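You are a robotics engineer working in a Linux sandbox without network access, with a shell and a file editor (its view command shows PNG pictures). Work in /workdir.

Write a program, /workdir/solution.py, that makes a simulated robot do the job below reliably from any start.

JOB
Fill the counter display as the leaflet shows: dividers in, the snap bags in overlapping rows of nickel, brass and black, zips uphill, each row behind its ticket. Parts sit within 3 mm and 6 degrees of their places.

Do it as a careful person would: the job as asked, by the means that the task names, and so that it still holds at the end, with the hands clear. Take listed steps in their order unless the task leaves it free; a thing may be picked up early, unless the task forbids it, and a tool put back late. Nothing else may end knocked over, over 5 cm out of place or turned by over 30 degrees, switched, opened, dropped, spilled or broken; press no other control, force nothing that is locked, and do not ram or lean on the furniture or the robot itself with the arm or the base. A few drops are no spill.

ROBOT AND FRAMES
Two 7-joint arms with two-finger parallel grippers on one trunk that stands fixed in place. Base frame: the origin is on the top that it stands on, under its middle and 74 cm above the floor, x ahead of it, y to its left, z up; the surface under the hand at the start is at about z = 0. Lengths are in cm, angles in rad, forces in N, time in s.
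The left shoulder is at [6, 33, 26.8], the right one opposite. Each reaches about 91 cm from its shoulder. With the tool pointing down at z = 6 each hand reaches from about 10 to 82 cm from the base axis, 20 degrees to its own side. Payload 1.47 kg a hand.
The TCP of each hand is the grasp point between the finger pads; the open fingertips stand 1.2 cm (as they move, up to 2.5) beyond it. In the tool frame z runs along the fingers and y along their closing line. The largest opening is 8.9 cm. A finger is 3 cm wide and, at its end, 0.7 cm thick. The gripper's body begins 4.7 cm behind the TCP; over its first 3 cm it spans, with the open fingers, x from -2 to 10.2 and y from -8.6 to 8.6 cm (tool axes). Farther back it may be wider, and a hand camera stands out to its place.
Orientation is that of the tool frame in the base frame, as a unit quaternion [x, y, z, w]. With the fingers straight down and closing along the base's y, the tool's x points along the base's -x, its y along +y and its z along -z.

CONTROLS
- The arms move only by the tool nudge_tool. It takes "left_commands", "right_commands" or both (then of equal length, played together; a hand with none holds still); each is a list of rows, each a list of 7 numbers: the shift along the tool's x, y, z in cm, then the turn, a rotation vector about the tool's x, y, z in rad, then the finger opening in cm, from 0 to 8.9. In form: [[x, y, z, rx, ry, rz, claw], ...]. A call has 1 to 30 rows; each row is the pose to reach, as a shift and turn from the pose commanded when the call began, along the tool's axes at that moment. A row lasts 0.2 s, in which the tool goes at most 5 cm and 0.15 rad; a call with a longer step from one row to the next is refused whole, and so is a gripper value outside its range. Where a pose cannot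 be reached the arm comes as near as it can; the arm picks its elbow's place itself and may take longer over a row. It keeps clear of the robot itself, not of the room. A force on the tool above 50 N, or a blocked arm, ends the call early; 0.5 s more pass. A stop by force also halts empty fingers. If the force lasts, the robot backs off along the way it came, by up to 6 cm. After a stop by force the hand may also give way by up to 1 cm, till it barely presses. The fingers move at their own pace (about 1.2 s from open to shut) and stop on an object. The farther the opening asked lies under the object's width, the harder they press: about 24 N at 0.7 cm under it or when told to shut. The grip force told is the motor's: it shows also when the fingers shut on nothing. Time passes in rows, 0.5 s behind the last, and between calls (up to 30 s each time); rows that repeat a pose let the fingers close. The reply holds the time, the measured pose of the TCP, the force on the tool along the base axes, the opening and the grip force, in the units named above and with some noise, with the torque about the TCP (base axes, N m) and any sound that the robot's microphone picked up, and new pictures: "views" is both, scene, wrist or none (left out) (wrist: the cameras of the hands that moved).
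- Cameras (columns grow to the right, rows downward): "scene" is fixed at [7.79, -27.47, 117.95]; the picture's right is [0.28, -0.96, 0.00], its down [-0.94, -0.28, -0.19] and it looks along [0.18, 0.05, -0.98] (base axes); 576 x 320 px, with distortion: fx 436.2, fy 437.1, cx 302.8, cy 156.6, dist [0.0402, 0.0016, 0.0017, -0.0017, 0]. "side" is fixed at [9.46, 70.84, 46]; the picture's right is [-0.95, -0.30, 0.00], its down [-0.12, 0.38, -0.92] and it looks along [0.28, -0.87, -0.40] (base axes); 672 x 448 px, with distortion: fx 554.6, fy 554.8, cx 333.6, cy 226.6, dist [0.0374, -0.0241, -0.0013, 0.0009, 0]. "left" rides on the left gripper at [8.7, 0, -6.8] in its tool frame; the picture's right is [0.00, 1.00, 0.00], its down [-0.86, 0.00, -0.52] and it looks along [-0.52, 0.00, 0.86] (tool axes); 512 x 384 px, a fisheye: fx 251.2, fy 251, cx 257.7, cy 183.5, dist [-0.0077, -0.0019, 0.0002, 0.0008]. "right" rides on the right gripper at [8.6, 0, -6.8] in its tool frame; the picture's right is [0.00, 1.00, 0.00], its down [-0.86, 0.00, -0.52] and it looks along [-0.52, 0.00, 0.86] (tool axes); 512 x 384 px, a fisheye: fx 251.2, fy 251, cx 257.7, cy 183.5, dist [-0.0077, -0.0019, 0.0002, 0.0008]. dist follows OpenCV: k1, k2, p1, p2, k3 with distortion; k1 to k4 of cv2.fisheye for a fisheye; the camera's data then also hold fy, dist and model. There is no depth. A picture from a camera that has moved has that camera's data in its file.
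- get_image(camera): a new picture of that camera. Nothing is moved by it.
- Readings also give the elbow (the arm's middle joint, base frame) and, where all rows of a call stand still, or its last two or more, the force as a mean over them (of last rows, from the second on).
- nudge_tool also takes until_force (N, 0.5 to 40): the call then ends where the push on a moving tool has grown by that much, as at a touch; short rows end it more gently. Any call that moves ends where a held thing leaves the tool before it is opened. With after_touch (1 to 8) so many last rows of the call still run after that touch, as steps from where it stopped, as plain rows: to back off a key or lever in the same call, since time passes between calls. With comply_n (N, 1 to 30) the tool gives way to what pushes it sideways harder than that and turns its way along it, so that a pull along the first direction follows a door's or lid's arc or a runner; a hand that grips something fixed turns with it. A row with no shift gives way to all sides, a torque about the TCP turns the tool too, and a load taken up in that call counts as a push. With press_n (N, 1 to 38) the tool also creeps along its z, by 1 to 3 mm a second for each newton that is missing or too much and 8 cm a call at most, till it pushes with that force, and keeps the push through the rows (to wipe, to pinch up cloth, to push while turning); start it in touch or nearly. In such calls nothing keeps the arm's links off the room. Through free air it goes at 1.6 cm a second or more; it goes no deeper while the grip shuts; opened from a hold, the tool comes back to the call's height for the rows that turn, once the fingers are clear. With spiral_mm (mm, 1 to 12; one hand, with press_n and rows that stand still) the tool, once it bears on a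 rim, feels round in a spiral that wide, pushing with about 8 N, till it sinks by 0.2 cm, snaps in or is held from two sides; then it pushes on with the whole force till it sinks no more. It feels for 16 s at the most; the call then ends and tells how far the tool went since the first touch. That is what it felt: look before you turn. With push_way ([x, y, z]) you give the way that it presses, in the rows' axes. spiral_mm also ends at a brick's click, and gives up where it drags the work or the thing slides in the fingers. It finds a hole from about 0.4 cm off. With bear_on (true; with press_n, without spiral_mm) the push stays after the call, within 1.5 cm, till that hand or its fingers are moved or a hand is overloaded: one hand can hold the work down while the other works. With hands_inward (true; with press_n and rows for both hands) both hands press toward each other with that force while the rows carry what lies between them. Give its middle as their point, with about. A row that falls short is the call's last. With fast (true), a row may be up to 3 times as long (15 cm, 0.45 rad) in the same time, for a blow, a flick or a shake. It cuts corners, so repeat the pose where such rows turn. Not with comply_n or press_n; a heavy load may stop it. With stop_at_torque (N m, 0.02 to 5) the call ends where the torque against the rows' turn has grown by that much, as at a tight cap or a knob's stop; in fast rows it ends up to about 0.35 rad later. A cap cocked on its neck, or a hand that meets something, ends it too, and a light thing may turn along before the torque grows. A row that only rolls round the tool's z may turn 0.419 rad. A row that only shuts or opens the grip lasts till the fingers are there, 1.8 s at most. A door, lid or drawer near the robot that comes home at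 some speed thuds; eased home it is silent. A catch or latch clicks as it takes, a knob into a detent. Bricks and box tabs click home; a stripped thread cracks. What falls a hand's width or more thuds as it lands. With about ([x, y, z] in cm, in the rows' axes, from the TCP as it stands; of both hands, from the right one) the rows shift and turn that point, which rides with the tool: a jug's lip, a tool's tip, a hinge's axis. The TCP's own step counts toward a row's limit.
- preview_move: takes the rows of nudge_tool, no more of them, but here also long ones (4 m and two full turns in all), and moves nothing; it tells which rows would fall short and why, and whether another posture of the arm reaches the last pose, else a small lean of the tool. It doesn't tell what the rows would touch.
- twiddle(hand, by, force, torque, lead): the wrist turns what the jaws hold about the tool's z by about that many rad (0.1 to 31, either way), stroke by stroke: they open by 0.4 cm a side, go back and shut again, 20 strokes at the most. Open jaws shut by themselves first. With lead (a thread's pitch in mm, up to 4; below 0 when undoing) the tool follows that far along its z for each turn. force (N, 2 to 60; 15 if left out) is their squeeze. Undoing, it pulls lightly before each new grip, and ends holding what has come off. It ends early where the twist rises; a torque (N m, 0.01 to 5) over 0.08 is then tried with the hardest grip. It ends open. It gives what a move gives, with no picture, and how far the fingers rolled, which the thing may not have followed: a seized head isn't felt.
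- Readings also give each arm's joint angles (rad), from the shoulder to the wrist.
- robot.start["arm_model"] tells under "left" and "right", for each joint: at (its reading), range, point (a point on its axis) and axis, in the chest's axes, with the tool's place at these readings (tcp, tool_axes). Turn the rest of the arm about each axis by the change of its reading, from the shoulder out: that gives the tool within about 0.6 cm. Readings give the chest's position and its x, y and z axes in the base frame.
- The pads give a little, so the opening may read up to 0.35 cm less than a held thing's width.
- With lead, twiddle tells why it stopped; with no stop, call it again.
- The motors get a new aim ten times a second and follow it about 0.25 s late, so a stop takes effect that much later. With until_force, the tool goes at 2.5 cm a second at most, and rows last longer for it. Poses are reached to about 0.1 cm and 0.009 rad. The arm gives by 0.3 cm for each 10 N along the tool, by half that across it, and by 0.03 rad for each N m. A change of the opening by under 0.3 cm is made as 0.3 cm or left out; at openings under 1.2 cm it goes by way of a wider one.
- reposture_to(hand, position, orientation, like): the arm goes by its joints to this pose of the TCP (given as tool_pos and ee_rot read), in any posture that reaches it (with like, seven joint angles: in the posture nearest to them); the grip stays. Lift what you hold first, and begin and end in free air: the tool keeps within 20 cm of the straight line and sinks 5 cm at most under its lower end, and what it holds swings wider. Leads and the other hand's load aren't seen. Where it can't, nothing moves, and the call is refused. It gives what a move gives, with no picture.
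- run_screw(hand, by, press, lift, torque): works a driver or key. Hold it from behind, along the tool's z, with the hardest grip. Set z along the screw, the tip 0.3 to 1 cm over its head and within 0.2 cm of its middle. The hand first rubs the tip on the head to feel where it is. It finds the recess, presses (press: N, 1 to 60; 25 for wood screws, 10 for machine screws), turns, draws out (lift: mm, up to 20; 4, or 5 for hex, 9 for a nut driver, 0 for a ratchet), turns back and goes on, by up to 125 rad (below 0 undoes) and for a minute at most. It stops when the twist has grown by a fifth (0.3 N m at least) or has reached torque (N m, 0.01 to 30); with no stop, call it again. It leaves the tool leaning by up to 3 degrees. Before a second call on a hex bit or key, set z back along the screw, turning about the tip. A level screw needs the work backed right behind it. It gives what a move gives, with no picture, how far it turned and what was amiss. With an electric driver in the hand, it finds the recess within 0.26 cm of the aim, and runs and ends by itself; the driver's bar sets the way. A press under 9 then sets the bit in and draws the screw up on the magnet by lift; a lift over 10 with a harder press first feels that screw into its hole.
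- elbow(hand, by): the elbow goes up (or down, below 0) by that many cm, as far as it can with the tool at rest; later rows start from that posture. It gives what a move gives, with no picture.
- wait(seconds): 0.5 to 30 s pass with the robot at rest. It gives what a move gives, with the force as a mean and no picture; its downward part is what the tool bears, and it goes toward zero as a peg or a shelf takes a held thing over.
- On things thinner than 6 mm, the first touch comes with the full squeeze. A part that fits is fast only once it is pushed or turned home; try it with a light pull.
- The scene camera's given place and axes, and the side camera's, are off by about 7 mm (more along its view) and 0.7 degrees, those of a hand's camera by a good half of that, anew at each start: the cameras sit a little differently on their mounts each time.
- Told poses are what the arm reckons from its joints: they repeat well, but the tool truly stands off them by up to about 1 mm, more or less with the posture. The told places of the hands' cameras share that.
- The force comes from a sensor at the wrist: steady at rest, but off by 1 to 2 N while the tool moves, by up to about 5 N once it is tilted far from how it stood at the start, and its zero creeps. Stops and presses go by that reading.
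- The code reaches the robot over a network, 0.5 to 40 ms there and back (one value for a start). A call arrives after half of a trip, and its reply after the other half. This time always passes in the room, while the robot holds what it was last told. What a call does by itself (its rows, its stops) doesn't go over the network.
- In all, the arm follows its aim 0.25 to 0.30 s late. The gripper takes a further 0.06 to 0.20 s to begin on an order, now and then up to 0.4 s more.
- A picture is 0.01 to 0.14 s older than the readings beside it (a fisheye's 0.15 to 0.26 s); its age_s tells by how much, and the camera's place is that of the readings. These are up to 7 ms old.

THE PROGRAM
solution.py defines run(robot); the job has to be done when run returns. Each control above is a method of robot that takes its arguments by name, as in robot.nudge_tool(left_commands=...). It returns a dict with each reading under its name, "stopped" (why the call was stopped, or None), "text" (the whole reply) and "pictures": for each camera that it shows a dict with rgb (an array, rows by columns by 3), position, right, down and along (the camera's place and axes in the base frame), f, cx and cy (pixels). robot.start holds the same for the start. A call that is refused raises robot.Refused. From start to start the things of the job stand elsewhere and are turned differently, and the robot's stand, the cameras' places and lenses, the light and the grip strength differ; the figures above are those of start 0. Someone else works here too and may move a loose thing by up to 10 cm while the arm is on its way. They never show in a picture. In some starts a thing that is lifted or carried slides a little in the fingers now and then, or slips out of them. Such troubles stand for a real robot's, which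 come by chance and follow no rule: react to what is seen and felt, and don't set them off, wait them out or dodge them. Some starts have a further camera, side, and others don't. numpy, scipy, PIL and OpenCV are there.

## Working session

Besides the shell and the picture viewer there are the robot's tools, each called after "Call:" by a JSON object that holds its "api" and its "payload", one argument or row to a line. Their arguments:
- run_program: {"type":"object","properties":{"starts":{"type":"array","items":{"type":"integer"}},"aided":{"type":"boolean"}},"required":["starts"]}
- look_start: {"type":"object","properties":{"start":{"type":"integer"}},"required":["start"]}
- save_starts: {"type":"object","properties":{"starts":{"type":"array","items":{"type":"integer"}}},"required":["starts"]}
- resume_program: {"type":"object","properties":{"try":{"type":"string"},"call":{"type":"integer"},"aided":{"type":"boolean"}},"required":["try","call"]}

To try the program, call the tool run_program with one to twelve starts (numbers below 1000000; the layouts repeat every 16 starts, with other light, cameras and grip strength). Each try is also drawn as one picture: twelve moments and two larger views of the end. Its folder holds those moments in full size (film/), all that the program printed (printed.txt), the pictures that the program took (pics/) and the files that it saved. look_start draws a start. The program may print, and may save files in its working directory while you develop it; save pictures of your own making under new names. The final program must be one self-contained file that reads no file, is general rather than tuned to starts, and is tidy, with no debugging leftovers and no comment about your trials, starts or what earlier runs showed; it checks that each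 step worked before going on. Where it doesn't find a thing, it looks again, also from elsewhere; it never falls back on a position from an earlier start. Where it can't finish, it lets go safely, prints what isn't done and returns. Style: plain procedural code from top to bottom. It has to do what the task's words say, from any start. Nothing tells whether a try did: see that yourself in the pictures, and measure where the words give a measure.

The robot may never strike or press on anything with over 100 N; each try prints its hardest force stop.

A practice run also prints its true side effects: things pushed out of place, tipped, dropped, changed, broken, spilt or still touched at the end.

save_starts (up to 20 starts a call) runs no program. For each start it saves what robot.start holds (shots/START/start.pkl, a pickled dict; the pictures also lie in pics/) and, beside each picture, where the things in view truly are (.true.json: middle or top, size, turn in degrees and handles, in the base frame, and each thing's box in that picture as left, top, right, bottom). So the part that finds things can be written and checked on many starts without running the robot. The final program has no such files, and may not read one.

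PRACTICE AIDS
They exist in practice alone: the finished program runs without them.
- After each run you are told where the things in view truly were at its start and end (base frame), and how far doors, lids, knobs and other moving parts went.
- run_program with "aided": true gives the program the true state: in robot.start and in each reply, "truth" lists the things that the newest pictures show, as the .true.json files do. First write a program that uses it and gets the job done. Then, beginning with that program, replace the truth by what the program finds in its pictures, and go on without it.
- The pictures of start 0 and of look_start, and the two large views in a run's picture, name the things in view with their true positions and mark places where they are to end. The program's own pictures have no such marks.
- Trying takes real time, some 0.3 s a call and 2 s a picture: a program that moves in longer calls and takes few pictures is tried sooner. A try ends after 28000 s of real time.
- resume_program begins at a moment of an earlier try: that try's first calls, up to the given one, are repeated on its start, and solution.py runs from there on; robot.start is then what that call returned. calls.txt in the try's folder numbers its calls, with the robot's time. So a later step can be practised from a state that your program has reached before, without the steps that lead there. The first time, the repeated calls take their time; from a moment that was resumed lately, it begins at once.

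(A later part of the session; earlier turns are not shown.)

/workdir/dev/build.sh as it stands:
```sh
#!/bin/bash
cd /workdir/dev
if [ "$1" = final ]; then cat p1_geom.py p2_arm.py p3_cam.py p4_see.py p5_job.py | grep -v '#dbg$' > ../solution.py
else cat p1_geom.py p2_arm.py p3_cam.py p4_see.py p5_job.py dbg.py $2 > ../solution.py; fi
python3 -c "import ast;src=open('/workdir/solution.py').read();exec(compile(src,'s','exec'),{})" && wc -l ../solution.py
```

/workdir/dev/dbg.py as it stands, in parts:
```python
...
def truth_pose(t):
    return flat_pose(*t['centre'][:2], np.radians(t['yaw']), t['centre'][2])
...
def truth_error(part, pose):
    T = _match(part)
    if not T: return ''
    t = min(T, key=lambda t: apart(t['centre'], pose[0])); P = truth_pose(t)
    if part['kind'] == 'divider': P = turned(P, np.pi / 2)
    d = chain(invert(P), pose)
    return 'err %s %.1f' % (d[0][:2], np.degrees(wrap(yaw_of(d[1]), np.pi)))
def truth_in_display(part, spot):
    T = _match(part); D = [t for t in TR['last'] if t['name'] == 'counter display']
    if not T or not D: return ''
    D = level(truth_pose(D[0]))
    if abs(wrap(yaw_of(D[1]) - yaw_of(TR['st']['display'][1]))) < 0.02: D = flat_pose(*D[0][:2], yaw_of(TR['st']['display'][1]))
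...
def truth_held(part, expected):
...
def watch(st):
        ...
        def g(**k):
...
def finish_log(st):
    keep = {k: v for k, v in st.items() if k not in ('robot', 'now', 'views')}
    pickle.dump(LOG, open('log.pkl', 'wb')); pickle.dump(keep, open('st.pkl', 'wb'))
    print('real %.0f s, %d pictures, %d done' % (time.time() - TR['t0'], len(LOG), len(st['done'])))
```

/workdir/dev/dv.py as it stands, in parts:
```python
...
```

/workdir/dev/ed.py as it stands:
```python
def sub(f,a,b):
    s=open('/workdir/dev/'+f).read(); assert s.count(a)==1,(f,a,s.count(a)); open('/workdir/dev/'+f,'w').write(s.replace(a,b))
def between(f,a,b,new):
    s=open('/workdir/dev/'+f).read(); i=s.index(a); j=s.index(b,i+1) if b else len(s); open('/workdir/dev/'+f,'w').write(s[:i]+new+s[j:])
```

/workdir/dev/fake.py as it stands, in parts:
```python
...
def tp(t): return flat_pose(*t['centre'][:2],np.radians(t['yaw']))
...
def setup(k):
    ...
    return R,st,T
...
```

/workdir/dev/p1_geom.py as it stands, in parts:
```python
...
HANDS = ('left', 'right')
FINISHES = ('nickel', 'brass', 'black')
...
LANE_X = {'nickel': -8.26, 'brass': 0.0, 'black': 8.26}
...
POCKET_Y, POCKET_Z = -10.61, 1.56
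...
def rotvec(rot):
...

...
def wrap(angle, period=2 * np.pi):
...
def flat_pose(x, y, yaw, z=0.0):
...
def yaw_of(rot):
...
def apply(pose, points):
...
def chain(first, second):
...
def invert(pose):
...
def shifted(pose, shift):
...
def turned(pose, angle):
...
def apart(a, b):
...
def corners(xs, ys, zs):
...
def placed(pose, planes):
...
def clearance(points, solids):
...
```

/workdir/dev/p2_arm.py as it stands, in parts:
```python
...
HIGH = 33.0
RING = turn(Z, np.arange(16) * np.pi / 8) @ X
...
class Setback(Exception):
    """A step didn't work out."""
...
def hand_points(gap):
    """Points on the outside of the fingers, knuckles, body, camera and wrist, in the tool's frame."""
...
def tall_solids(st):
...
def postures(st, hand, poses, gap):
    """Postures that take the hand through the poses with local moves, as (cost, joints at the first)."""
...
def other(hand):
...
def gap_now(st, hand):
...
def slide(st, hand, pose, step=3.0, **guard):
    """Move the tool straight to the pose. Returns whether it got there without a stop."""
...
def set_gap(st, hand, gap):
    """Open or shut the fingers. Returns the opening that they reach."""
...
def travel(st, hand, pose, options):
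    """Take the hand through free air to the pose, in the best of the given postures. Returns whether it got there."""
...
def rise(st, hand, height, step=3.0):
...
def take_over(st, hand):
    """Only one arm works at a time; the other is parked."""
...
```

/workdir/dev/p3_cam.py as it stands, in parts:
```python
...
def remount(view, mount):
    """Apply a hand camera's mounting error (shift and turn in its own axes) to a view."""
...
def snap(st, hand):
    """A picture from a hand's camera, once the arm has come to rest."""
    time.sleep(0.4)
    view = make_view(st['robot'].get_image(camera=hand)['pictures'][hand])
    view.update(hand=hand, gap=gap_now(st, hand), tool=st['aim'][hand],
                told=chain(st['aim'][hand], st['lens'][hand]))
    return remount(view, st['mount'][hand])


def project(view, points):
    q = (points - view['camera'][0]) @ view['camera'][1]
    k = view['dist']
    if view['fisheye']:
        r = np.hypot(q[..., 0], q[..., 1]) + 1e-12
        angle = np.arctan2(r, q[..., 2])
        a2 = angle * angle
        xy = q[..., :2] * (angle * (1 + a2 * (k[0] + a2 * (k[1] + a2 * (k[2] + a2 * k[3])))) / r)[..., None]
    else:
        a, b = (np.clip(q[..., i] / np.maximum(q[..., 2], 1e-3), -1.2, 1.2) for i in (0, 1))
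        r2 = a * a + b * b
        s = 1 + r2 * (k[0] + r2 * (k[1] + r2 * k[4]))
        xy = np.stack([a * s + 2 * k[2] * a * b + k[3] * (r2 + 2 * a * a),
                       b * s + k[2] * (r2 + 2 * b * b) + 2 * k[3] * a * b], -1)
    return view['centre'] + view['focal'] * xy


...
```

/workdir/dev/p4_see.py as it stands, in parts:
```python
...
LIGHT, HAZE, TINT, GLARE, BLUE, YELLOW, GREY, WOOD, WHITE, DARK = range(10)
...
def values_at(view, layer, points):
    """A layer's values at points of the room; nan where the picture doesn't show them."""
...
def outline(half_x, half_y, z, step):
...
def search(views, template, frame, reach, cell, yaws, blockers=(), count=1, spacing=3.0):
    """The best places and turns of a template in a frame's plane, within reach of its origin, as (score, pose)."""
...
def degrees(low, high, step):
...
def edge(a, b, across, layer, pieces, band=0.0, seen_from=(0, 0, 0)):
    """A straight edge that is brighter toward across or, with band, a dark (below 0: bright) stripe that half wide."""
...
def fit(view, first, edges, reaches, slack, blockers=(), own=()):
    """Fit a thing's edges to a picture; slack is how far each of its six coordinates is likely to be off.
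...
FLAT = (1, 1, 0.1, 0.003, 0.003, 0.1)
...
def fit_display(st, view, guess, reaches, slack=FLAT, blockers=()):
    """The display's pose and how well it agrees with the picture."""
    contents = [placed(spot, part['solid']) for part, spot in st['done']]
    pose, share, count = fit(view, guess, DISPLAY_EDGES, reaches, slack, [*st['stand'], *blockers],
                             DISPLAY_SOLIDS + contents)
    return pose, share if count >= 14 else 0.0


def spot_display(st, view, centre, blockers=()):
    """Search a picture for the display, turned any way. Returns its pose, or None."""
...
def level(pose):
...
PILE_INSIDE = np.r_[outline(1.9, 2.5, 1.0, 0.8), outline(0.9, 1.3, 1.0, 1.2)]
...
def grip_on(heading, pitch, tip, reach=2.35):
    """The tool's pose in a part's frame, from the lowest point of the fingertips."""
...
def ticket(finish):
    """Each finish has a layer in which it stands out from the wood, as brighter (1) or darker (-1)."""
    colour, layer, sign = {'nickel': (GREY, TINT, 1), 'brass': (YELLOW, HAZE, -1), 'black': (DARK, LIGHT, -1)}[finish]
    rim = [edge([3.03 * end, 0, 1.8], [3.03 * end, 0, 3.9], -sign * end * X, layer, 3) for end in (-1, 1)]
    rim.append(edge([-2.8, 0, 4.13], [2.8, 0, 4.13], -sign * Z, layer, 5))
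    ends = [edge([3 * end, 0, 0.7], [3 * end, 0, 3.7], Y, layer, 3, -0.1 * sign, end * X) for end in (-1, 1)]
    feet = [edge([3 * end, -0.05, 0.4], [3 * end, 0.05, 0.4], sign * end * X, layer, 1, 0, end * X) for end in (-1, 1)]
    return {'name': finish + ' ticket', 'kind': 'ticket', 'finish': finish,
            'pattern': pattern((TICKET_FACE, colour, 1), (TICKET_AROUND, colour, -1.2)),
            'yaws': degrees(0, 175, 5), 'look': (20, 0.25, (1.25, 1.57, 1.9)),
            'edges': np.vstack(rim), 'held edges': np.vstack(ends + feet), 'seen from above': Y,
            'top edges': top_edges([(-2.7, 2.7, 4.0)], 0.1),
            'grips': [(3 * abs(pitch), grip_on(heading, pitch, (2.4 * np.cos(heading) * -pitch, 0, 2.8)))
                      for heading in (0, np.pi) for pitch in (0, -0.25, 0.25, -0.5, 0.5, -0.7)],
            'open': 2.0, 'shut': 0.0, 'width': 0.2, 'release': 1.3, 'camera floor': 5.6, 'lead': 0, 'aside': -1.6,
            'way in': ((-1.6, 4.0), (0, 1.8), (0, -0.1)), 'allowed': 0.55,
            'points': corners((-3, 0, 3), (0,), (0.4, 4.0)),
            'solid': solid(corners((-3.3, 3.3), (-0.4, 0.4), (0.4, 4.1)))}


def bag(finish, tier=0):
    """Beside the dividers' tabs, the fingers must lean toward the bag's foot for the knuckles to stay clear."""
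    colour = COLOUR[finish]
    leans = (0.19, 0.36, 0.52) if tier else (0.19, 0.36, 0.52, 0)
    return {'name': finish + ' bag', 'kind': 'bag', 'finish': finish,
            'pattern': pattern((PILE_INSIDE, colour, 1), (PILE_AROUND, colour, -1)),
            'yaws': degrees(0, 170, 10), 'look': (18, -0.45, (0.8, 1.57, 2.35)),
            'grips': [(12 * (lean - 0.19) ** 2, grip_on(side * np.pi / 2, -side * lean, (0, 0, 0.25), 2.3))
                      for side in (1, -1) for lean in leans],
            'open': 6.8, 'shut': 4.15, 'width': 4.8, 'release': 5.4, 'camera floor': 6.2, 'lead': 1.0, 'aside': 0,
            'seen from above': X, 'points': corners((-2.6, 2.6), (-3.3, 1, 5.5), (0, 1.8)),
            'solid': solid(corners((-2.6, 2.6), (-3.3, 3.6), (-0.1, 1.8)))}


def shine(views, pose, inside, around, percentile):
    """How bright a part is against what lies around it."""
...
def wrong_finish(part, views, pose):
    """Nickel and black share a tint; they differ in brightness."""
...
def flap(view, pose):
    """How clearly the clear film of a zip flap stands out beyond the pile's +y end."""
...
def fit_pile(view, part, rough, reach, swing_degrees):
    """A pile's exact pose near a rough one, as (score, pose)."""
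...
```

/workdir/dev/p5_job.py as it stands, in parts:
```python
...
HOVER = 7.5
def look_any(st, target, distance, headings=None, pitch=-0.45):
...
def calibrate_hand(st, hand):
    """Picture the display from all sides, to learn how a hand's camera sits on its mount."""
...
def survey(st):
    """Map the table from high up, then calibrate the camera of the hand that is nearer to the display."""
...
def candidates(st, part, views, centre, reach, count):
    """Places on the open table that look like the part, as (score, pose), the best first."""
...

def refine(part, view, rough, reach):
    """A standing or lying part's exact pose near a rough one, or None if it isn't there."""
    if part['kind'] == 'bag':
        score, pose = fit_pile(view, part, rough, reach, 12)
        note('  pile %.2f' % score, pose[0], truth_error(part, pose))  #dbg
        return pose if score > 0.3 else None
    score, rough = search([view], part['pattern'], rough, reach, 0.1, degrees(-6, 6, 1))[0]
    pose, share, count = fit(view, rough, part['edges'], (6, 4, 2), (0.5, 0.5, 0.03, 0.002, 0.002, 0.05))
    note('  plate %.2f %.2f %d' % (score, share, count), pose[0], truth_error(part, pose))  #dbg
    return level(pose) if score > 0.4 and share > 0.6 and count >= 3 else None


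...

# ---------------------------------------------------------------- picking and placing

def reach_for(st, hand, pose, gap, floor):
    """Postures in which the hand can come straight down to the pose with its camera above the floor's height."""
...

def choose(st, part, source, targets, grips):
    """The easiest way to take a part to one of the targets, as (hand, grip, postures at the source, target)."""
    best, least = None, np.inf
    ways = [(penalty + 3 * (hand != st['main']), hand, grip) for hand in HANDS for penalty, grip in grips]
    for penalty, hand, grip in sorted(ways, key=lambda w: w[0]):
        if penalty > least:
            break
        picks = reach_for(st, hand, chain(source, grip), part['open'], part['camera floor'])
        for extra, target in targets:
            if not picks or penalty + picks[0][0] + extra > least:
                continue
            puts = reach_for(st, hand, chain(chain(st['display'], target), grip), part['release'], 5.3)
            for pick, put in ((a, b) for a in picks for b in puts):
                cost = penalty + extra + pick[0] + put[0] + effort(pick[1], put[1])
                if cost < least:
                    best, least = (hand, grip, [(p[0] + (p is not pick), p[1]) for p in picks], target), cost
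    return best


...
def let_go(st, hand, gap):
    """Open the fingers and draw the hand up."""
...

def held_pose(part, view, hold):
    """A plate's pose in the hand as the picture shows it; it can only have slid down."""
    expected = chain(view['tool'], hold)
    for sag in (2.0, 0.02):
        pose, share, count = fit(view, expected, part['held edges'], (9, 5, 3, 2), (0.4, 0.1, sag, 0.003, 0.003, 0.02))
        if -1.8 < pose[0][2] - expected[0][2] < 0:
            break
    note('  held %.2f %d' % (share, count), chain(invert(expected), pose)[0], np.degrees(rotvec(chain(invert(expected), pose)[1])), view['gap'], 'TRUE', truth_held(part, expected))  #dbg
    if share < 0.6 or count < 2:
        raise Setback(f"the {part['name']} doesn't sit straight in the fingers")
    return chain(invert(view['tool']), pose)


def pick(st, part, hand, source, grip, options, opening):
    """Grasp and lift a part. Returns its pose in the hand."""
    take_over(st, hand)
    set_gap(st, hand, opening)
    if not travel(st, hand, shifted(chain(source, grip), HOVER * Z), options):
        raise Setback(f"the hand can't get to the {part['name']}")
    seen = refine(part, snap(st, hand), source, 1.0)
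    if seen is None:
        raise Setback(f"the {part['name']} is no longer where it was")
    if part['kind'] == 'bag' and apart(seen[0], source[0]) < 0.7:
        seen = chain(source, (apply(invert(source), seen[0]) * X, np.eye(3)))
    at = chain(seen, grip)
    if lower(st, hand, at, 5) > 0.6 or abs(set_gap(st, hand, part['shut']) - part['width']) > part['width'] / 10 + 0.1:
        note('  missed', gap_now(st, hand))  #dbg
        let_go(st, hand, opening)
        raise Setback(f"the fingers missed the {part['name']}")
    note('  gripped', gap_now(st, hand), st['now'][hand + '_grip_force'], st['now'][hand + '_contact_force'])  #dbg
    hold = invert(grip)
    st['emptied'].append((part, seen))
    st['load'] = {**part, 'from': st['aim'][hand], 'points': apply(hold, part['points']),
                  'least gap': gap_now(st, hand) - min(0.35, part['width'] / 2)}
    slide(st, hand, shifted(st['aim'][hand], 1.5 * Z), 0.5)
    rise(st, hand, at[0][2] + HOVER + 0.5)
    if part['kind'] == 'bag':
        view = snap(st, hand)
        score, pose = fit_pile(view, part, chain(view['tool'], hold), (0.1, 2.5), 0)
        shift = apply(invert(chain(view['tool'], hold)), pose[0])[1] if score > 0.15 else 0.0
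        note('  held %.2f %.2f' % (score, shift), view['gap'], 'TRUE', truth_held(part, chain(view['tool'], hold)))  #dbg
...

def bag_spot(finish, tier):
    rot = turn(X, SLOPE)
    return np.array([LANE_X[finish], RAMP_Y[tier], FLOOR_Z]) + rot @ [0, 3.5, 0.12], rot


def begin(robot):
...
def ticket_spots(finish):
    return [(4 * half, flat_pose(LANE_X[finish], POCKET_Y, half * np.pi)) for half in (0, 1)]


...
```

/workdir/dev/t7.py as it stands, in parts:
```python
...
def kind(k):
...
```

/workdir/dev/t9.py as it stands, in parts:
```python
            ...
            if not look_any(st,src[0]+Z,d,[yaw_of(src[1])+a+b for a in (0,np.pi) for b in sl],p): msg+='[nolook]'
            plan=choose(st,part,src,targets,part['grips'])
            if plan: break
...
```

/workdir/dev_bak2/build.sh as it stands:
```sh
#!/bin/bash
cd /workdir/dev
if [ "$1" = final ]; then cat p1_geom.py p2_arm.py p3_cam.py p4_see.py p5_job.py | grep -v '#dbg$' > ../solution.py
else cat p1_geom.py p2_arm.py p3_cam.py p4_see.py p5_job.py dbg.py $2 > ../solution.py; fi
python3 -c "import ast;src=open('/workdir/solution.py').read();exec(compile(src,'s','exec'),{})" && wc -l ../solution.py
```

```bash
cd /workdir/dev; python3 - <<'E'
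from ed import *
between('p3_cam.py',"    view.update(hand=hand","def project",'''    view.update(hand=hand, gap=gap_now(st, hand), tool=chain(view['told'], invert(st['lens'][hand])))
    st['view'] = remount(view, st['mount'][hand])
    return view


''')
f='p4_see.py'
sub(f,"""    ends = [edge([3 * end, 0, 0.7], [3 * end, 0, 3.7], Y, layer, 3, -0.1 * sign, end * X) for end in (-1, 1)]
    feet = [edge([3 * end, -0.05, 0.4], [3 * end, 0.05, 0.4], sign * end * X, layer, 1, 0, end * X) for end in (-1, 1)]
""","""    held = []
    for end in (-X, X):
        held += [edge(3 * end + 0.7 * Z, 3 * end + 3.7 * Z, Y, layer, 3, -0.1 * sign, end),
                 edge(3 * end + [0, -0.05, 0.4], 3 * end + [0, 0.05, 0.4], -sign * end, layer, 1, 0, 4 * end),
                 edge(0.2 * end + 4 * Z, 2.8 * end + 4 * Z, Y, layer, 4, -0.1 * sign, (0, 0, 0)),
                 edge(3 * end + [0, -0.05, 4], 3 * end + [0, 0.05, 4], -sign * end, layer, 1, 0, -4 * end)]
""")
sub(f,"4, -0.1 * sign, (0, 0, 0))","4, -0.1 * sign)")
sub(f,"np.vstack(ends + feet)","np.vstack(held)")
sub(f,"return pose, share if count >= 14 else 0.0","return pose, share if count >= 12 else 0.0")
sub(f,"'lead': 1.0, 'aside': 0,\n","'lead': 1.0, 'aside': 0,\n")
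f='p5_job.py'
between(f,"def refine(","# ---------------------------------------------------------------- picking",'''def refine(part, view, rough, edges):
    """A standing or lying part's exact pose near a rough one, or None if it isn't there."""
    if part['kind'] == 'bag':
        score, pose = fit_pile(view, part, rough, 0.9, 12)
        note('  pile %.2f' % score, pose[0], truth_error(part, pose))  #dbg
        return pose if score > 0.18 else None
    pose, share, count = fit(view, rough, part[edges], (6, 4, 2), (0.5, 0.5, 0.03, 0.002, 0.002, 0.05))
    note('  plate %.2f %d' % (share, count), pose[0], truth_error(part, pose))  #dbg
    return level(pose) if share >= 0.6 and count >= (3 if edges == 'top edges' else 6) else None


def recognise(st, part, view, near):
    """The exact pose of such a part in a picture, near the given place if there are several, or None."""
    for _, rough in sorted(candidates(st, part, [view], near, 16, 10), key=lambda f: apart(f[1][0], near) / 40 - f[0])[:3]:
        rough = search([view], part['pattern'], rough, 0.6, 0.1, degrees(-6, 6, 1.5))[0][1]
        pose = refine(part, view, rough, 'edges')
        if pose and not wrong_finish(part, [view], pose):
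            return pose
    return None


def inspect(st, part, guess):
    """Look closely at a likely place. Returns the part's pose, with a bag's zip toward +y, or None."""
    distance, pitch, slants = part['look']
    used = []
    for _ in range(4):
        headings = [yaw_of(guess[1]) + half + slant for half in (0, np.pi) for slant in slants]
        headings = [h for h in headings if all(abs(wrap(h - u)) > 0.15 for u in used)]
        view = look_any(st, guess[0] + 2 * Z, distance, headings, pitch) or look_any(st, guess[0] + Z, distance + 7)
        pose = view and recognise(st, part, view, guess[0])
        if pose is None:
            return None
        if apart(pose[0], guess[0]) < 4 and abs(wrap(yaw_of(pose[1]) - yaw_of(guess[1]), np.pi)) < 0.5:
            if part['kind'] != 'bag':
                return pose
            ahead, behind = flap(view, pose), flap(view, turned(pose, np.pi))
            note('  flap %.3f %.3f shine %.2f' % (ahead, behind, shine([view], pose, PILE_INSIDE, outline(3.1, 3.7, 1.0, 0.8), 70)))  #dbg
            if max(ahead, behind) > 0.012 and max(ahead, behind) > 2.5 * min(ahead, behind):
                return pose if ahead > behind else turned(pose, np.pi)
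            used.append(np.arctan2(-view['tool'][1][1, 0], -view['tool'][1][0, 0]))
        guess = pose
    return None


def track_display(st, view, blockers=(), trust=1.0):
    """Bring the display's pose up to date from a picture. Returns whether the picture showed it."""
    pose, share = fit_display(st, view, level(st['display']), (7, 4, 2), FLAT, blockers)
    if share < 0.65:
        pose = spot_display(st, view, st['display'][0], blockers)
    note('  display %.2f' % share, pose and pose[0], pose and np.degrees(yaw_of(pose[1])).round(2))  #dbg
    if pose is None:
        return False
    change = pose[0] - st['display'][0]
    st['display'] = shifted(pose, (trust - 1) * change) if np.linalg.norm(change) < 0.3 else pose
    return True


def bare(view, pose):
    """What share of the table under and around a bag at this pose is bare in the picture."""
    wood = values_at(view, WOOD, apply(pose, corners(np.r_[-4.5:4.5:10j], np.r_[-4:6:11j], (0.9,))))
    return np.nan_to_num(wood, nan=0.7).mean()


''')
between(f,"def held_pose(","def bag_spot",'''def held_pose(part, view, hold):
    """A plate's pose in the hand as the picture shows it; it may have slid down."""
    expected = chain(view['tool'], hold)
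    for sag in (2.0, 0.02):
        pose, share, count = fit(view, expected, part['held edges'], (9, 5, 3, 2), (0.4, 0.1, sag, 0.003, 0.003, 0.02))
        if -1.8 < pose[0][2] - expected[0][2] < -0.4:
            break
    note('  held %.2f %d' % (share, count), chain(invert(expected), pose)[0], np.degrees(rotvec(chain(invert(expected), pose)[1])), view['gap'], 'TRUE', truth_held(part, expected))  #dbg
    if part['kind'] == 'divider' and share < 0.6:
        raise Setback("the divider doesn't sit straight in the fingers")
    return chain(invert(view['tool']), pose) if share >= 0.6 else hold


def pick(st, part, source, plan, opening):
    """Grasp and lift a part. Returns its pose in the hand."""
    hand, grip, options, _ = plan
    if hand not in st['calibrated']:
        calibrate_hand(st, hand)
    take_over(st, hand)
    set_gap(st, hand, opening)
    if not travel(st, hand, shifted(chain(source, grip), HOVER * Z), options):
        raise Setback(f"the hand can't get to the {part['name']}")
    seen = refine(part, snap(st, hand), source, 'top edges')
    shift, rot = chain(invert(source), seen or source)
    if seen is None or np.linalg.norm(shift) > 0.85:
        raise Setback(f"the {part['name']} is no longer where it was")
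    seen = chain(source, (shift * part['seen from above'], np.eye(3) if part['kind'] == 'bag' else rot))
    at = chain(seen, grip)
    if lower(st, hand, at, 5) > 0.6 or abs(set_gap(st, hand, part['shut']) - part['width']) > part['width'] / 10 + 0.1:
        note('  missed', gap_now(st, hand))  #dbg
        let_go(st, hand, opening)
        raise Setback(f"the fingers missed the {part['name']}")
    note('  gripped', gap_now(st, hand), st['now'][hand + '_grip_force'], st['now'][hand + '_contact_force'])  #dbg
    hold = invert(grip)
    st['emptied'].append((part, seen))
    st['load'] = {**part, 'from': at, 'points': apply(hold, part['points']),
                  'least gap': gap_now(st, hand) - min(0.35, part['width'] / 2)}
    slide(st, hand, shifted(st['aim'][hand], 1.5 * Z), 0.5)
    rise(st, hand, at[0][2] + HOVER + 0.5)
    if part['kind'] == 'bag':
        view = snap(st, hand)
        score, pose = fit_pile(view, part, chain(view['tool'], hold), (0.1, 2.5), 0)
        shift = apply(invert(chain(view['tool'], hold)), pose[0])[1] if score > 0.1 else 0.0
        note('  held %.2f %.2f' % (score, shift), view['gap'], 'TRUE', truth_held(part, chain(view['tool'], hold)))  #dbg
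        if abs(shift) > 1.3:
            raise Setback(f"the {part['name']} hangs off its middle")
        hold = chain(hold, (shift * Y, np.eye(3)))
    return hold


def hover(st, part, hand, hold, target, heights=()):
    """Hold a part over its target and picture both, then from the lower heights. Returns the tool's pose at the target."""
    heights, at = list(heights), chain(chain(st['display'], target), invert(hold))
    for round_number in range(len(heights) + 4):
        over, here = shifted(at, st['display'][1] @ [0, part['aside'], 0]), st['aim'][hand]
        if apart(over[0], here[0]) > 1.8 or np.linalg.norm(rotvec(at[1].T @ here[1])) > 0.1:
            rise(st, hand, at[0][2] + HOVER)
            if not travel(st, hand, shifted(over, HOVER * Z), reach_for(st, hand, at, part['release'], 0)):
                raise Setback(f"the {part['name']} can't be brought to its place")
        elif heights:
            slide(st, hand, shifted(over, heights.pop(0) * Z), 1.5)
        elif round_number:
            return at
        view = snap(st, hand)
        seen = hold if part['kind'] == 'bag' else held_pose(part, view, hold)
        load = placed(chain(view['tool'], seen), part['solid'])
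        if not track_display(st, view, [load], 0.5 if part['kind'] == 'bag' else 1.0):
            raise Setback('the display is out of sight')
        seat = apply(st['display'], target[0]), level(st['display'])[1] @ target[1]
        at = chain(seat, invert(seen))
    raise Setback('the display keeps moving')


def insert(st, part, hand, hold, target):
    """Lower a plate into its slot, a little to one side after another if it catches."""
    top = part['way in'][0][1]
    for shift in [(0, 0), (0.15, 0), (-0.15, 0), (0, 0.1), (0, -0.1), (0.3, 0), (-0.3, 0)]:
        at = hover(st, part, hand, hold, chain(target, ([*shift, 0], np.eye(3))), [top])
        least = 2.85 - apply(at, hand_points(part['width']))[:, 2].min()
        way = [shifted(at, st['display'][1] @ [0, back, max(height, least)]) for back, height in part['way in']]
        if all(lower(st, hand, goal, 3.5) < (part['allowed'] if goal is way[-1] else 0.4) for goal in way[1:]):
            return
        note('  insert failed', shift)  #dbg
        rise(st, hand, way[0][0][2], 0.5)
    raise Setback(f"the {part['name']} won't go into its slot")


def deliver(st, part, hand, hold, target):
    if part['kind'] == 'bag':
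        at = hover(st, part, hand, hold, target)
        if not slide(st, hand, shifted(at, 4 * Z), 1.5) or lower(st, hand, at, 4) > 1.5:
            raise Setback(f"something is in the way of the {part['name']}")
    else:
        insert(st, part, hand, hold, target)
    let_go(st, hand, part['release'])


def set_down(st, hand, pose):
    """Put the load down with the tool at the pose or, if the hand can't get there, right below it."""
    load = st['load']
    rise(st, hand, pose[0][2] + HOVER)
    if not travel(st, hand, shifted(pose, HOVER * Z), reach_for(st, hand, pose, load['release'], 0)):
        pose = shifted(st['aim'][hand], (pose[0][2] - st['aim'][hand][0][2]) * Z)
    lower(st, hand, pose, 4)
    let_go(st, hand, load['release'])


def relay(st, part, source, targets):
    """Carry a bag to a bare place from which it can be taken to a target. Returns its new pose, or None."""
    places = [pose for kind, pose in st['emptied'] if kind['kind'] == 'bag' and apart(pose[0], source[0]) > 9]
    for place in sorted(places, key=lambda p: apart(p[0], source[0])):
        ends = [(0, chain(invert(st['display']), pose)) for pose in (place, turned(place, np.pi))
                if choose(st, part, pose, targets)]
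        plan = choose(st, part, source, ends)
        view = plan and look_any(st, place[0], 22)
        if view and bare(view, place) > 0.93:
            hold, place = pick(st, part, source, plan, part['open']), chain(st['display'], plan[3])
            note('  relay to', place[0])  #dbg
            set_down(st, plan[0], chain(place, invert(hold)))
            return place
    return None


def drag(st, part, source, targets):
    """Draw a bag, with the fingertips on it, to where there is room to grasp it. Returns its new pose, or None."""
    goals = [shifted(source, length * way) for length in (4, 6.5) for way in RING]
    goals.sort(key=lambda goal: -bare(st['view'], goal) - 0.05 * min(clearance(goal[0] + Z, tall_solids(st)), 9))
    presses = [grip_on(heading, pitch, (0, 0, 1.7), 2.42) for pitch in (0, 0.3, -0.3)
               for heading in np.arange(4) * np.pi / 2]
    for goal in [goal for goal in goals[:12] if choose(st, part, goal, targets)][:3] or goals[:1]:
        for hand, press in ((hand, press) for hand in (st['main'], other(st['main'])) for press in presses):
            at = chain(source, press)
            options = postures(st, hand, [shifted(at, HOVER * Z), at, chain(goal, press)], 0.0)
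            if options:
                take_over(st, hand)
                set_gap(st, hand, 0.0)
                if travel(st, hand, shifted(at, HOVER * Z), options):
                    lower(st, hand, shifted(at, -0.6 * Z), 3)
                    slide(st, hand, shifted(st['aim'][hand], -0.2 * Z))
                    note('  drag', goal[0] - source[0], st['aim'][hand][0] - at[0], st['now'][hand + '_contact_force'])  #dbg
                    slide(st, hand, shifted(st['aim'][hand], goal[0] - source[0]), 0.5)
                    note('  dragged', st['now'][hand + '_contact_force'])  #dbg
                    let_go(st, hand, 0.0)
                    return goal
    return None


def misfit(st, part, view, spot):
    """How far a part sits from its spot in the display: sideways, lengthways and turned."""
    expected = chain(st['display'], spot)
    if part['kind'] == 'bag':
        score, pose = fit_pile(view, part, expected, 1.2, 14)
    else:
        pose, score, _ = fit(view, expected, part['top edges'], (6, 4, 2), (0.3, 0.3, 0.3, 0.01, 0.02, 0.03))
    shift, rot = chain(invert(expected), pose)
    note('  misfit %.2f' % score, shift, np.degrees(rotvec(rot)), 'TRUE', truth_in_display(part, spot))  #dbg
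    return score, shift, rot


def attempt(st, part, source, targets, failures):
    """Take a part one step on. Returns the target that it is now on, or else where to look for it next."""
    plan = choose(st, part, source, targets)
    note(part['name'], 'at', source[0], 'plan', plan and (plan[0], plan[1][1][:, 2], plan[2][0][1]))  #dbg
    if part['kind'] == 'bag' and (plan is None or failures == 3):
        return None, (plan is None and relay(st, part, source, targets)) or drag(st, part, source, targets)
    if plan is None:
        return None, None
    hold = pick(st, part, source, plan, part['open'] if failures % 2 == 0 else part['release'] + 0.3)
    deliver(st, part, plan[0], hold, plan[3])
    return plan[3], None


def fill(st, part, spots):
    """Fetch a part and put it on one of the spots, given as (cost, pose in the display's frame)."""
    targets = [(cost, chain(spot, (part['lead'] * Y, np.eye(3)))) for cost, spot in spots]
    for guess in guesses(st, part):
        for failures in range(6):
            source = guess and inspect(st, part, guess)
            if not source:
                break
            if part['kind'] == 'ticket' and source[1][:, 1] @ source[0] < 0:
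                source = turned(source, np.pi)
            try:
                target, guess = attempt(st, part, source, targets, failures)
            except Setback as reason:
                note('SETBACK', reason)  #dbg
                target, guess = None, source
                if st['load']:
                    set_down(st, st['working'], st['load']['from'])
            if target:
                spot = chain(target, (-part['lead'] * Y, np.eye(3)))
                st['done'].append((part, spot))
                view = snap(st, st['working'])
                track_display(st, view, trust=0.5)
                misfit(st, part, view, spot)
                return
    raise Setback(f"no {part['name']} can be found and reached")


''')
sub(f,"def choose(st, part, source, targets, grips):","def choose(st, part, source, targets):")
sub(f,"for penalty, grip in grips]","for penalty, grip in part['grips']]")
sub(f,"flat_pose(LANE_X[finish], POCKET_Y, half * np.pi))","flat_pose(LANE_X[finish], POCKET_Y, half * np.pi, 0.2))")
sub('t9.py',"targets,part['grips'])","targets)")
sub('dbg.py',"if k not in ('robot', 'now', 'views')","if k not in ('robot', 'now', 'views', 'view')")
E
cat > e10.py <<'E'


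def run(robot):
    st = begin(robot); watch(st)
    try:
        survey(st)
        base = st['arms'][st['main']]['base']
        D = st['display']
        near = [t for t in robot.start['truth'] if 'snap bag' in t['name'] and min(apart(t['centre'], st['arms'][h]['base']) for h in HANDS) < 13.2 or ('snap bag' in t['name'] and apart(t['centre'], (0, 0)) < 13.5)]
        for t in near[:1]:
            f = t['name'].split()[0]; part = bag(f, 0); P = level(truth_pose(t))
            global guesses
            old = guesses; guesses = lambda st, part: iter([P])
            try: fill(st, part, [(0, bag_spot(f, 0))])
            except Setback as r: note('FAILED', r)
            guesses = old
        for finish in ('brass', 'black', 'nickel'):
            try: fill(st, ticket(finish), ticket_spots(finish))
            except Setback as r: note('FAILED', r)
    finally:
        finish_log(st)
E
./build.sh dev e10.py
cat > t10.py <<'E'
exec(open('fake.py').read())
def note(*a): print('   ',*a)
def bare(view,pose): return 1.0
def lower(st,hand,goal,f): slide(st,hand,goal); return 0
for k,name,near,tier in ((3,'nickel',(6,21),0),(6,'brass',(18,-36.6),0),(9,'nickel',(11.8,-4.8),0),(10,'black',None,0),(13,'black',None,0)):
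    R,st,T=setup(k); st['view']=None; R.now.update({h+'_contact_force':0 for h in HANDS})
    for h in HANDS: rise(st,h,HIGH)
    part=bag(name,tier); targets=[(0,chain(bag_spot(name,tier),(Y,np.eye(3))))]
    for t in [t for t in T if t['name']==name+' snap bag' and (near is None or apart(t['centre'],near)<3)]:
        src=chain(tp(t),(-0.97*Y,np.eye(3))); t0=time.time()
        plan=choose(st,part,src,targets); print(k,t['centre'],t['yaw'],'plan',plan and plan[0], '%.1fs'%(time.time()-t0))
        if not plan:
            for u in [u for u in T if 'snap bag' in u['name'] and u is not t]:
                place=chain(tp(u),(-0.97*Y,np.eye(3)))
                ends=[(0,chain(invert(st['display']),p)) for p in (place,turned(place,np.pi)) if choose(st,part,p,targets)]
                print('   relay',u['centre'],len(ends),bool(choose(st,part,src,ends)))
            t0=time.time(); g=drag(st,part,src,targets); print('   drag',g and g[0]-src[0], g and bool(choose(st,part,g,targets)),'%.1fs'%(time.time()-t0))
E
python3 t10.py
```

```text
1392 ../solution.py
3 [5.1, 20.9, 0.9] 91.0 plan None 0.0s
   relay [19.0, 75.0, 0.9] 2 False
   relay [33.1, 82.4, 0.9] 2 False
   relay [11.8, 93.4, 0.9] 2 False
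   relay [34.1, 74.3, 0.9] 2 False
   relay [19.8, 35.7, 0.9] 1 False
   relay [15.1, 83.0, 0.9] 2 False
   relay [41.9, 91.4, 0.9] 2 False
   relay [18.0, 26.2, 0.9] 1 False
   drag None None 1.8s
6 [17.5, -37.6, 0.9] 161.0 plan None 0.0s
   relay [12.1, -11.5, 0.9] 2 False
   relay [48.7, 1.6, 0.9] 2 False
   relay [16.7, -58.6, 0.9] 2 False
   relay [12.7, 14.5, 0.9] 2 False
   relay [36.4, 4.3, 0.9] 2 False
   relay [13.3, 3.2, 0.9] 2 False
   relay [28.0, 19.9, 0.9] 2 False
   relay [17.0, -48.2, 0.9] 2 False
      drag [6.5 0.  0. ] [ 0.   0.  -0.8] 0
      dragged 0
   drag [6.5 0.  0. ] True 2.8s
9 [11.8, -4.8, 0.9] -49.0 plan None 0.0s
   relay [49.4, 8.8, 0.9] 2 False
   relay [20.6, -57.8, 0.9] 2 False
   relay [15.1, 17.6, 0.9] 2 False
   relay [35.6, 4.7, 0.9] 2 False
   relay [23.1, -39.5, 0.9] 2 False
   relay [19.9, 5.5, 0.9] 2 False
   relay [43.0, 18.4, 0.9] 2 False
   relay [17.5, -48.1, 0.9] 2 False
      drag [6.5 0.  0. ] [ 0.   0.  -0.8] 0
      dragged 0
   drag [6.5 0.  0. ] True 1.5s
10 [14.2, 7.4, 0.9] 121.0 plan None 0.0s
   relay [22.5, -2.1, 0.9] 0 False
   relay [37.2, 8.6, 0.9] 0 False
   relay [21.1, -57.6, 0.9] 0 False
   relay [22.9, 19.7, 0.9] 0 False
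   relay [33.7, -1.9, 0.9] 0 False
   relay [19.4, -39.9, 0.9] 0 False
   relay [48.8, 14.6, 0.9] 0 False
   relay [20.4, -50.1, 0.9] 0 False
      drag [4. 0. 0.] [ 0.   0.  -0.8] 0
      dragged 0
   drag [4. 0. 0.] False 1.9s
10 [48.8, 14.6, 0.9] -83.0 plan None 0.1s
   relay [22.5, -2.1, 0.9] 0 False
   relay [37.2, 8.6, 0.9] 0 False
   relay [21.1, -57.6, 0.9] 0 False
   relay [22.9, 19.7, 0.9] 0 False
   relay [33.7, -1.9, 0.9] 0 False
   relay [19.4, -39.9, 0.9] 0 False
   relay [14.2, 7.4, 0.9] 0 False
   relay [20.4, -50.1, 0.9] 0 False
      drag [4. 0. 0.] [ 0.   0.  -0.8] 0
      dragged 0
   drag [4. 0. 0.] False 1.9s
10 [20.4, -50.1, 0.9] 89.0 plan None 0.1s
   relay [22.5, -2.1, 0.9] 0 False
   relay [37.2, 8.6, 0.9] 0 False
   relay [21.1, -57.6, 0.9] 0 False
   relay [22.9, 19.7, 0.9] 0 False
   relay [33.7, -1.9, 0.9] 0 False
   relay [19.4, -39.9, 0.9] 0 False
   relay [14.2, 7.4, 0.9] 0 False
   relay [48.8, 14.6, 0.9] 0 False
      drag [4. 0. 0.] [ 0.   0.  -0.8] 0
      dragged 0
   drag [4. 0. 0.] False 1.7s
13 [11.0, 5.5, 0.9] -76.0 plan None 0.1s
   relay [22.8, -1.0, 0.9] 0 False
   relay [44.9, 9.7, 0.9] 0 False
   relay [13.3, -57.6, 0.9] 0 False
   relay [23.8, 17.5, 0.9] 0 False
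   relay [34.4, 2.2, 0.9] 0 False
   relay [20.5, -39.5, 0.9] 0 False
   relay [40.2, 17.8, 0.9] 0 False
   relay [20.2, -47.6, 0.9] 0 False
      drag [0.  6.5 0. ] [-0.   0.  -0.8] 0
      dragged 0
   drag [0.  6.5 0. ] False 1.5s
13 [40.2, 17.8, 0.9] -90.0 plan None 0.1s
   relay [22.8, -1.0, 0.9] 0 False
   relay [44.9, 9.7, 0.9] 0 False
   relay [13.3, -57.6, 0.9] 0 False
   relay [23.8, 17.5, 0.9] 0 False
   relay [34.4, 2.2, 0.9] 0 False
   relay [20.5, -39.5, 0.9] 0 False
   relay [11.0, 5.5, 0.9] 0 False
   relay [20.2, -47.6, 0.9] 0 False
      drag [4. 0. 0.] [ 0.   0.  -0.8] 0
      dragged 0
   drag [4. 0. 0.] False 2.1s
13 [20.2, -47.6, 0.9] -86.0 plan None 0.1s
   relay [22.8, -1.0, 0.9] 0 False
   relay [44.9, 9.7, 0.9] 0 False
   relay [13.3, -57.6, 0.9] 0 False
   relay [23.8, 17.5, 0.9] 0 False
   relay [34.4, 2.2, 0.9] 0 False
   relay [20.5, -39.5, 0.9] 0 False
   relay [11.0, 5.5, 0.9] 0 False
   relay [40.2, 17.8, 0.9] 0 False
      drag [4. 0. 0.] [ 0.   0.  -0.8] 0
      dragged 0
   drag [4. 0. 0.] False 1.0s
```

```bash
cd /workdir/dev; cat > t11.py <<'E'
exec(open('fake.py').read())
def note(*a): pass
for k in range(16):
    R,st,T=setup(k); D=st['display']; b=st['arms'][st['main']]['base']
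    lb=apply(invert(D),b); out=''
    for f in FINISHES:
      for tier in (0,1,2):
        part=bag(f,tier); tg=chain(D,chain(bag_spot(f,tier),(Y,np.eye(3))))
        ok=[bool(reach_for(st,st['main'],chain(tg,g),5.4,5.3)) for _,g in part['grips']]
        cl=[np.hypot(*(apply(chain(tg,g),hand_points(5.4))-b)[:,:2].T).min() for _,g in part['grips']]
        if sum(ok)<4: out+='\n    %s %d r=%.1f ok=%s radial=%s'%(f,tier,apart(tg[0],b),''.join('01'[o] for o in ok),np.round(cl,1))
    for f in FINISHES:
        part=ticket(f)
        for c,sp in ticket_spots(f)[:1]:
            tg=chain(D,sp); ok=[bool(reach_for(st,st['main'],chain(tg,g),1.3,5.3)) for _,g in part['grips']]
            cl=[np.hypot(*(apply(chain(tg,g),hand_points(1.3))-b)[:,:2].T).min() for _,g in part['grips']]
            if sum(ok)<4: out+='\n    %s ticket r=%.1f ok=%s radial=%s'%(f,apart(tg[0],b),''.join('01'[o] for o in ok),np.round(cl,1))
    print(k,'base in display frame',lb[:2].round(1),out)
E
python3 t11.py; grep -l . /workdir/runs/0{08,09,10}*/printed.txt | head; grep -h "robot's body\|would meet" /workdir/runs/*/printed.txt /workdir/runs/*/notes.txt | cut -c1-220 | sort | uniq -c | sort -rn | head -8
```

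```text
0 base in display frame [  9.  -24.4] 
1 base in display frame [-32.5  -2.9] 
2 base in display frame [31.7 10.5] 
3 base in display frame [ 25.6 -17.9] 
4 base in display frame [21.5 13.5] 
5 base in display frame [ 12.6 -27.2] 
6 base in display frame [ 14.5 -27.1] 
7 base in display frame [ 11.4 -27.1] 
8 base in display frame [ 12.6 -30.5] 
9 base in display frame [ 12.6 -28.3] 
10 base in display frame [ 14.7 -19.5] 
    black 0 r=15.6 ok=00000110 radial=[ 4.3  5.7  6.6  2.2  4.3  8.8 12.4  2.2]
    black ticket r=11.0 ok=000010000001 radial=[4.6 3.1 7.4 3.1 9.7 3.1 4.6 7.  3.1 7.5 3.1 9. ]
11 base in display frame [ 10.5 -22.5] 
    black 0 r=17.4 ok=00100110 radial=[ 4.9  6.5  7.9  3.   7.3 11.9 14.9  3. ]
    black ticket r=12.1 ok=000010000101 radial=[6.2 6.2 6.7 6.3 8.  6.7 6.2 6.7 6.2 8.  6.3 9.3]
12 base in display frame [-17.   32.2] 
13 base in display frame [ 13.5 -19.6] 
    black 0 r=15.3 ok=00000110 radial=[ 3.8  4.8  5.9  1.2  4.   8.8 12.5  1.2]
    black ticket r=10.4 ok=000010000001 radial=[3.9 3.4 6.4 3.4 8.5 3.4 3.9 6.4 3.4 7.2 3.4 8.3]
14 base in display frame [ 10.7 -24.7] 
15 base in display frame [-32.9  -4.4] 
/workdir/runs/008_start19/printed.txt
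/workdir/runs/009_start0/printed.txt
/workdir/runs/010_start13/printed.txt
      1 -2.5 3.141592653589793 6.8 r 12.6 [ 0.92  0.54 -2.22  3.03 -2.35 -0.61  1.98] fell short ["left hand out of reach, approached as far as the arm can: row 20 (row 20: the arm would meet the robot's body; short by 0.7 cm an
      1 -2.5 2.36 6.8 r 12.6 [ 0.95  0.52 -2.23  3.03 -2.37 -0.6   1.23] fell short ["left hand out of reach, approached as far as the arm can: row 20 (row 20: the arm would meet the robot's body; short by 0.6 cm and 0.0 rad)"]
      1 -2.5 1.57 6.8 r 15.3 [ 0.84  0.45 -2.07  2.93 -2.37 -0.58  0.52] fell short ["left hand out of reach, approached as far as the arm can: row 15 (row 15: the arm would meet the robot's body; short by 0.5 cm and 0.0 rad)"]
      1 -2.5 1.57 2 r 14.0 [ 0.9   0.48 -2.14  2.98 -2.37 -0.59  0.48] fell short ["left hand out of reach, approached as far as the arm can: row 18 (row 18: the arm would meet the robot's body; short by 0.7 cm and 0.0 rad)"]
      1 -2.5 0.8 6.8 r 12.3 [ 0.99  0.5  -2.26  3.03 -2.4  -0.58 -0.29] fell short ["left hand out of reach, approached as far as the arm can: row 20 (row 20: the arm would meet the robot's body; short by 0.3 cm and 0.0 rad)"]
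      1 -2.5 0 6.8 r 18.1 [ 0.69  0.37 -1.87  2.82 -2.42 -0.56 -0.94] fell short ["left hand out of reach, approached as far as the arm can: row 9 (row 9: the arm would meet the robot's body; short by 0.6 cm and 0.0 rad)"]
      1 -2.5 -1.57 6.8 r 15.3 [ 0.9   0.39 -2.1   2.91 -2.45 -0.55 -2.51] fell short ["left hand out of reach, approached as far as the arm can: row 15 (row 15: the arm would meet the robot's body; short by 0.8 cm and 0.0 rad)"]
      1 -2.5 -1.57 2 r 14.0 [ 0.97  0.42 -2.19  2.96 -2.46 -0.55 -2.54] fell short ["left hand out of reach, approached as far as the arm can: row 17 (row 17: the arm would meet the robot's body; short by 0.5 cm and 0.0 rad)"]
```

```bash
cd /workdir/dev; sed -i 's/leans = (0.19, 0.36, 0.52) if tier else (0.19, 0.36, 0.52, 0)/leans = (0.19, 0.36, 0.52) if tier else (0.19, 0.36, 0.52, 0.75, 0)/' p4_see.py; python3 t11.py | grep -A1 '^1[013]'; cat > t12.py <<'E'
exec(open('fake.py').read())
R,st,T=setup(3); t=[t for t in T if t['name']=='nickel snap bag' and t['centre'][0]<6][0]
src=chain(tp(t),(-0.97*Y,np.eye(3))); print(src[0]); arm=st['arms']['left']
for pitch in (0,0.3,-0.3):
  for hd in np.arange(4)*np.pi/2:
    at=chain(src,grip_on(hd,pitch,(0,0,1.7),2.42)); pts=hand_points(0)
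    out=[]
    for P in (at,shifted(at,HOVER*Z),shifted(at,-4*Y),shifted(at,[4,-4,0])):
        out.append('%.1f/%d/%d'%(clearance(apply(P,pts),tall_solids(st)),len(postures(st,'left',[P],0)),len(postures(st,'right',[P],0))))
    print(pitch,round(hd,2),out)
E
python3 t12.py
```

```text
10 base in display frame [ 14.7 -19.5] 
    black ticket r=11.0 ok=000010000001 radial=[4.6 3.1 7.4 3.1 9.7 3.1 4.6 7.  3.1 7.5 3.1 9. ]
11 base in display frame [ 10.5 -22.5] 
    black ticket r=12.1 ok=000010000101 radial=[6.2 6.2 6.7 6.3 8.  6.7 6.2 6.7 6.2 8.  6.3 9.3]
--
13 base in display frame [ 13.5 -19.6] 
    black ticket r=10.4 ok=000010000001 radial=[3.9 3.4 6.4 3.4 8.5 3.4 3.9 6.4 3.4 7.2 3.4 8.3]
[ 6.07  20.917  0.   ]
0 0.0 ['-0.3/0/0', '-0.3/0/0', '2.7/3/2', '2.7/3/2']
0 1.57 ['-1.6/0/0', '-1.6/0/0', '2.3/2/2', '2.6/2/2']
0 3.14 ['-5.2/0/0', '-5.2/0/0', '-1.7/0/0', '-1.6/0/0']
0 4.71 ['-1.6/0/0', '-1.6/0/0', '2.3/3/2', '2.6/3/2']
0.3 0.0 ['2.8/2/2', '2.8/2/2', '-0.2/0/0', '-0.2/0/0']
0.3 1.57 ['-1.5/0/0', '-1.5/0/0', '2.4/2/2', '3.3/3/2']
0.3 3.14 ['-6.9/0/0', '-6.0/0/0', '-4.4/0/0', '-4.2/0/0']
0.3 4.71 ['-1.5/0/0', '-1.5/0/0', '2.4/4/2', '2.5/4/2']
-0.3 0.0 ['-6.9/0/0', '-5.2/0/0', '-4.1/0/0', '-4.1/0/0']
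-0.3 1.57 ['-1.5/0/0', '-1.5/0/0', '2.4/4/2', '2.5/4/2']
-0.3 3.14 ['-2.7/0/0', '-2.7/0/0', '1.2/3/6', '1.3/2/7']
-0.3 4.71 ['-1.5/0/0', '-1.5/0/0', '2.4/2/2', '3.3/2/2']
```

```bash
cd /workdir/dev; python3 - <<'E'
from ed import *
f='p5_job.py'
sub(f,"""for pitch in (0, 0.3, -0.3)
               for heading in np.arange(4) * np.pi / 2]""","""for pitch in (0, 0.12, 0.3, -0.3)
               for heading in np.arange(8) * np.pi / 4]""")
sub(f,"[:3] or goals[:1]","[:5] or goals[:2]")
E
python3 t10.py | grep -v relay; python3 t9.py 10 13 11
cat > e10.py <<'E'


def run(robot):
    st = begin(robot); watch(st)
    try:
        survey(st)
        D = st['display']
        near = [t for t in robot.start['truth'] if 'snap bag' in t['name'] and (min(apart(t['centre'], st['arms'][h]['base']) for h in HANDS) < 13.2 or apart(t['centre'], (0, 0)) < 13.0)]
        if abs(apply(invert(D), st['arms']['right']['base'])[1] + 19.5) < 0.5:
            near = [t for t in robot.start['truth'] if t['name'] == 'black snap bag']
        for t in near[:1]:
            f = t['name'].split()[0]; part = bag(f, 0); P = level(truth_pose(t))
            global guesses
            old = guesses; guesses = lambda st, part: iter([P])
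            try: fill(st, part, [(0, bag_spot(f, 0))])
            except Setback as r: note('FAILED', r)
            guesses = old
        for finish in ('brass', 'black', 'nickel'):
            try: fill(st, ticket(finish), ticket_spots(finish))
            except Setback as r: note('FAILED', r)
    finally:
        finish_log(st)
E
./build.sh dev e10.py
```

```text
3 [5.1, 20.9, 0.9] 91.0 plan None 0.0s
      drag [-4.596 -4.596  0.   ] [ 0.  -0.  -0.8] 0
      dragged 0
   drag [-4.596 -4.596  0.   ] True 2.1s
6 [17.5, -37.6, 0.9] 161.0 plan None 0.0s
      drag [6.5 0.  0. ] [ 0.   0.  -0.8] 0
      dragged 0
   drag [6.5 0.  0. ] True 2.7s
9 [11.8, -4.8, 0.9] -49.0 plan None 0.0s
      drag [6.5 0.  0. ] [ 0.   0.  -0.8] 0
      dragged 0
   drag [6.5 0.  0. ] True 1.5s
10 [14.2, 7.4, 0.9] 121.0 plan None 0.1s
      drag [4. 0. 0.] [ 0.   0.  -0.8] 0
      dragged 0
   drag [4. 0. 0.] False 1.9s
10 [48.8, 14.6, 0.9] -83.0 plan None 0.2s
      drag [4. 0. 0.] [ 0.   0.  -0.8] 0
      dragged 0
   drag [4. 0. 0.] False 2.7s
10 [20.4, -50.1, 0.9] 89.0 plan right 0.2s
13 [11.0, 5.5, 0.9] -76.0 plan right 0.2s
13 [40.2, 17.8, 0.9] -90.0 plan None 0.3s
      drag [-3.696  1.531  0.   ] [ 0.   0.  -0.8] 0
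      dragged 0
   drag [-3.696  1.531  0.   ] True 3.1s
13 [20.2, -47.6, 0.9] -86.0 plan right 0.1s
10 3s swings 53 120 dr0-- dr11-- br11FF br21-- br11FF br21-- br21-- br11-F br11-F br21FF br43FF tr14-- tr29-- tr0--
13 3s swings 52 112 dr0-- dr11-- br21-- br21-- br11-F br21-- br11FF br21-F br11-F br11FF br43FF tr29-- tr29-- tr0-F
11 4s swings 56 125 dr0-- dr0-- br11FF br11-F br21-F br21-- br21-- br11-F br11-F br21FF br30-F tr0-F tr40-- tr0-F
1393 ../solution.py
```

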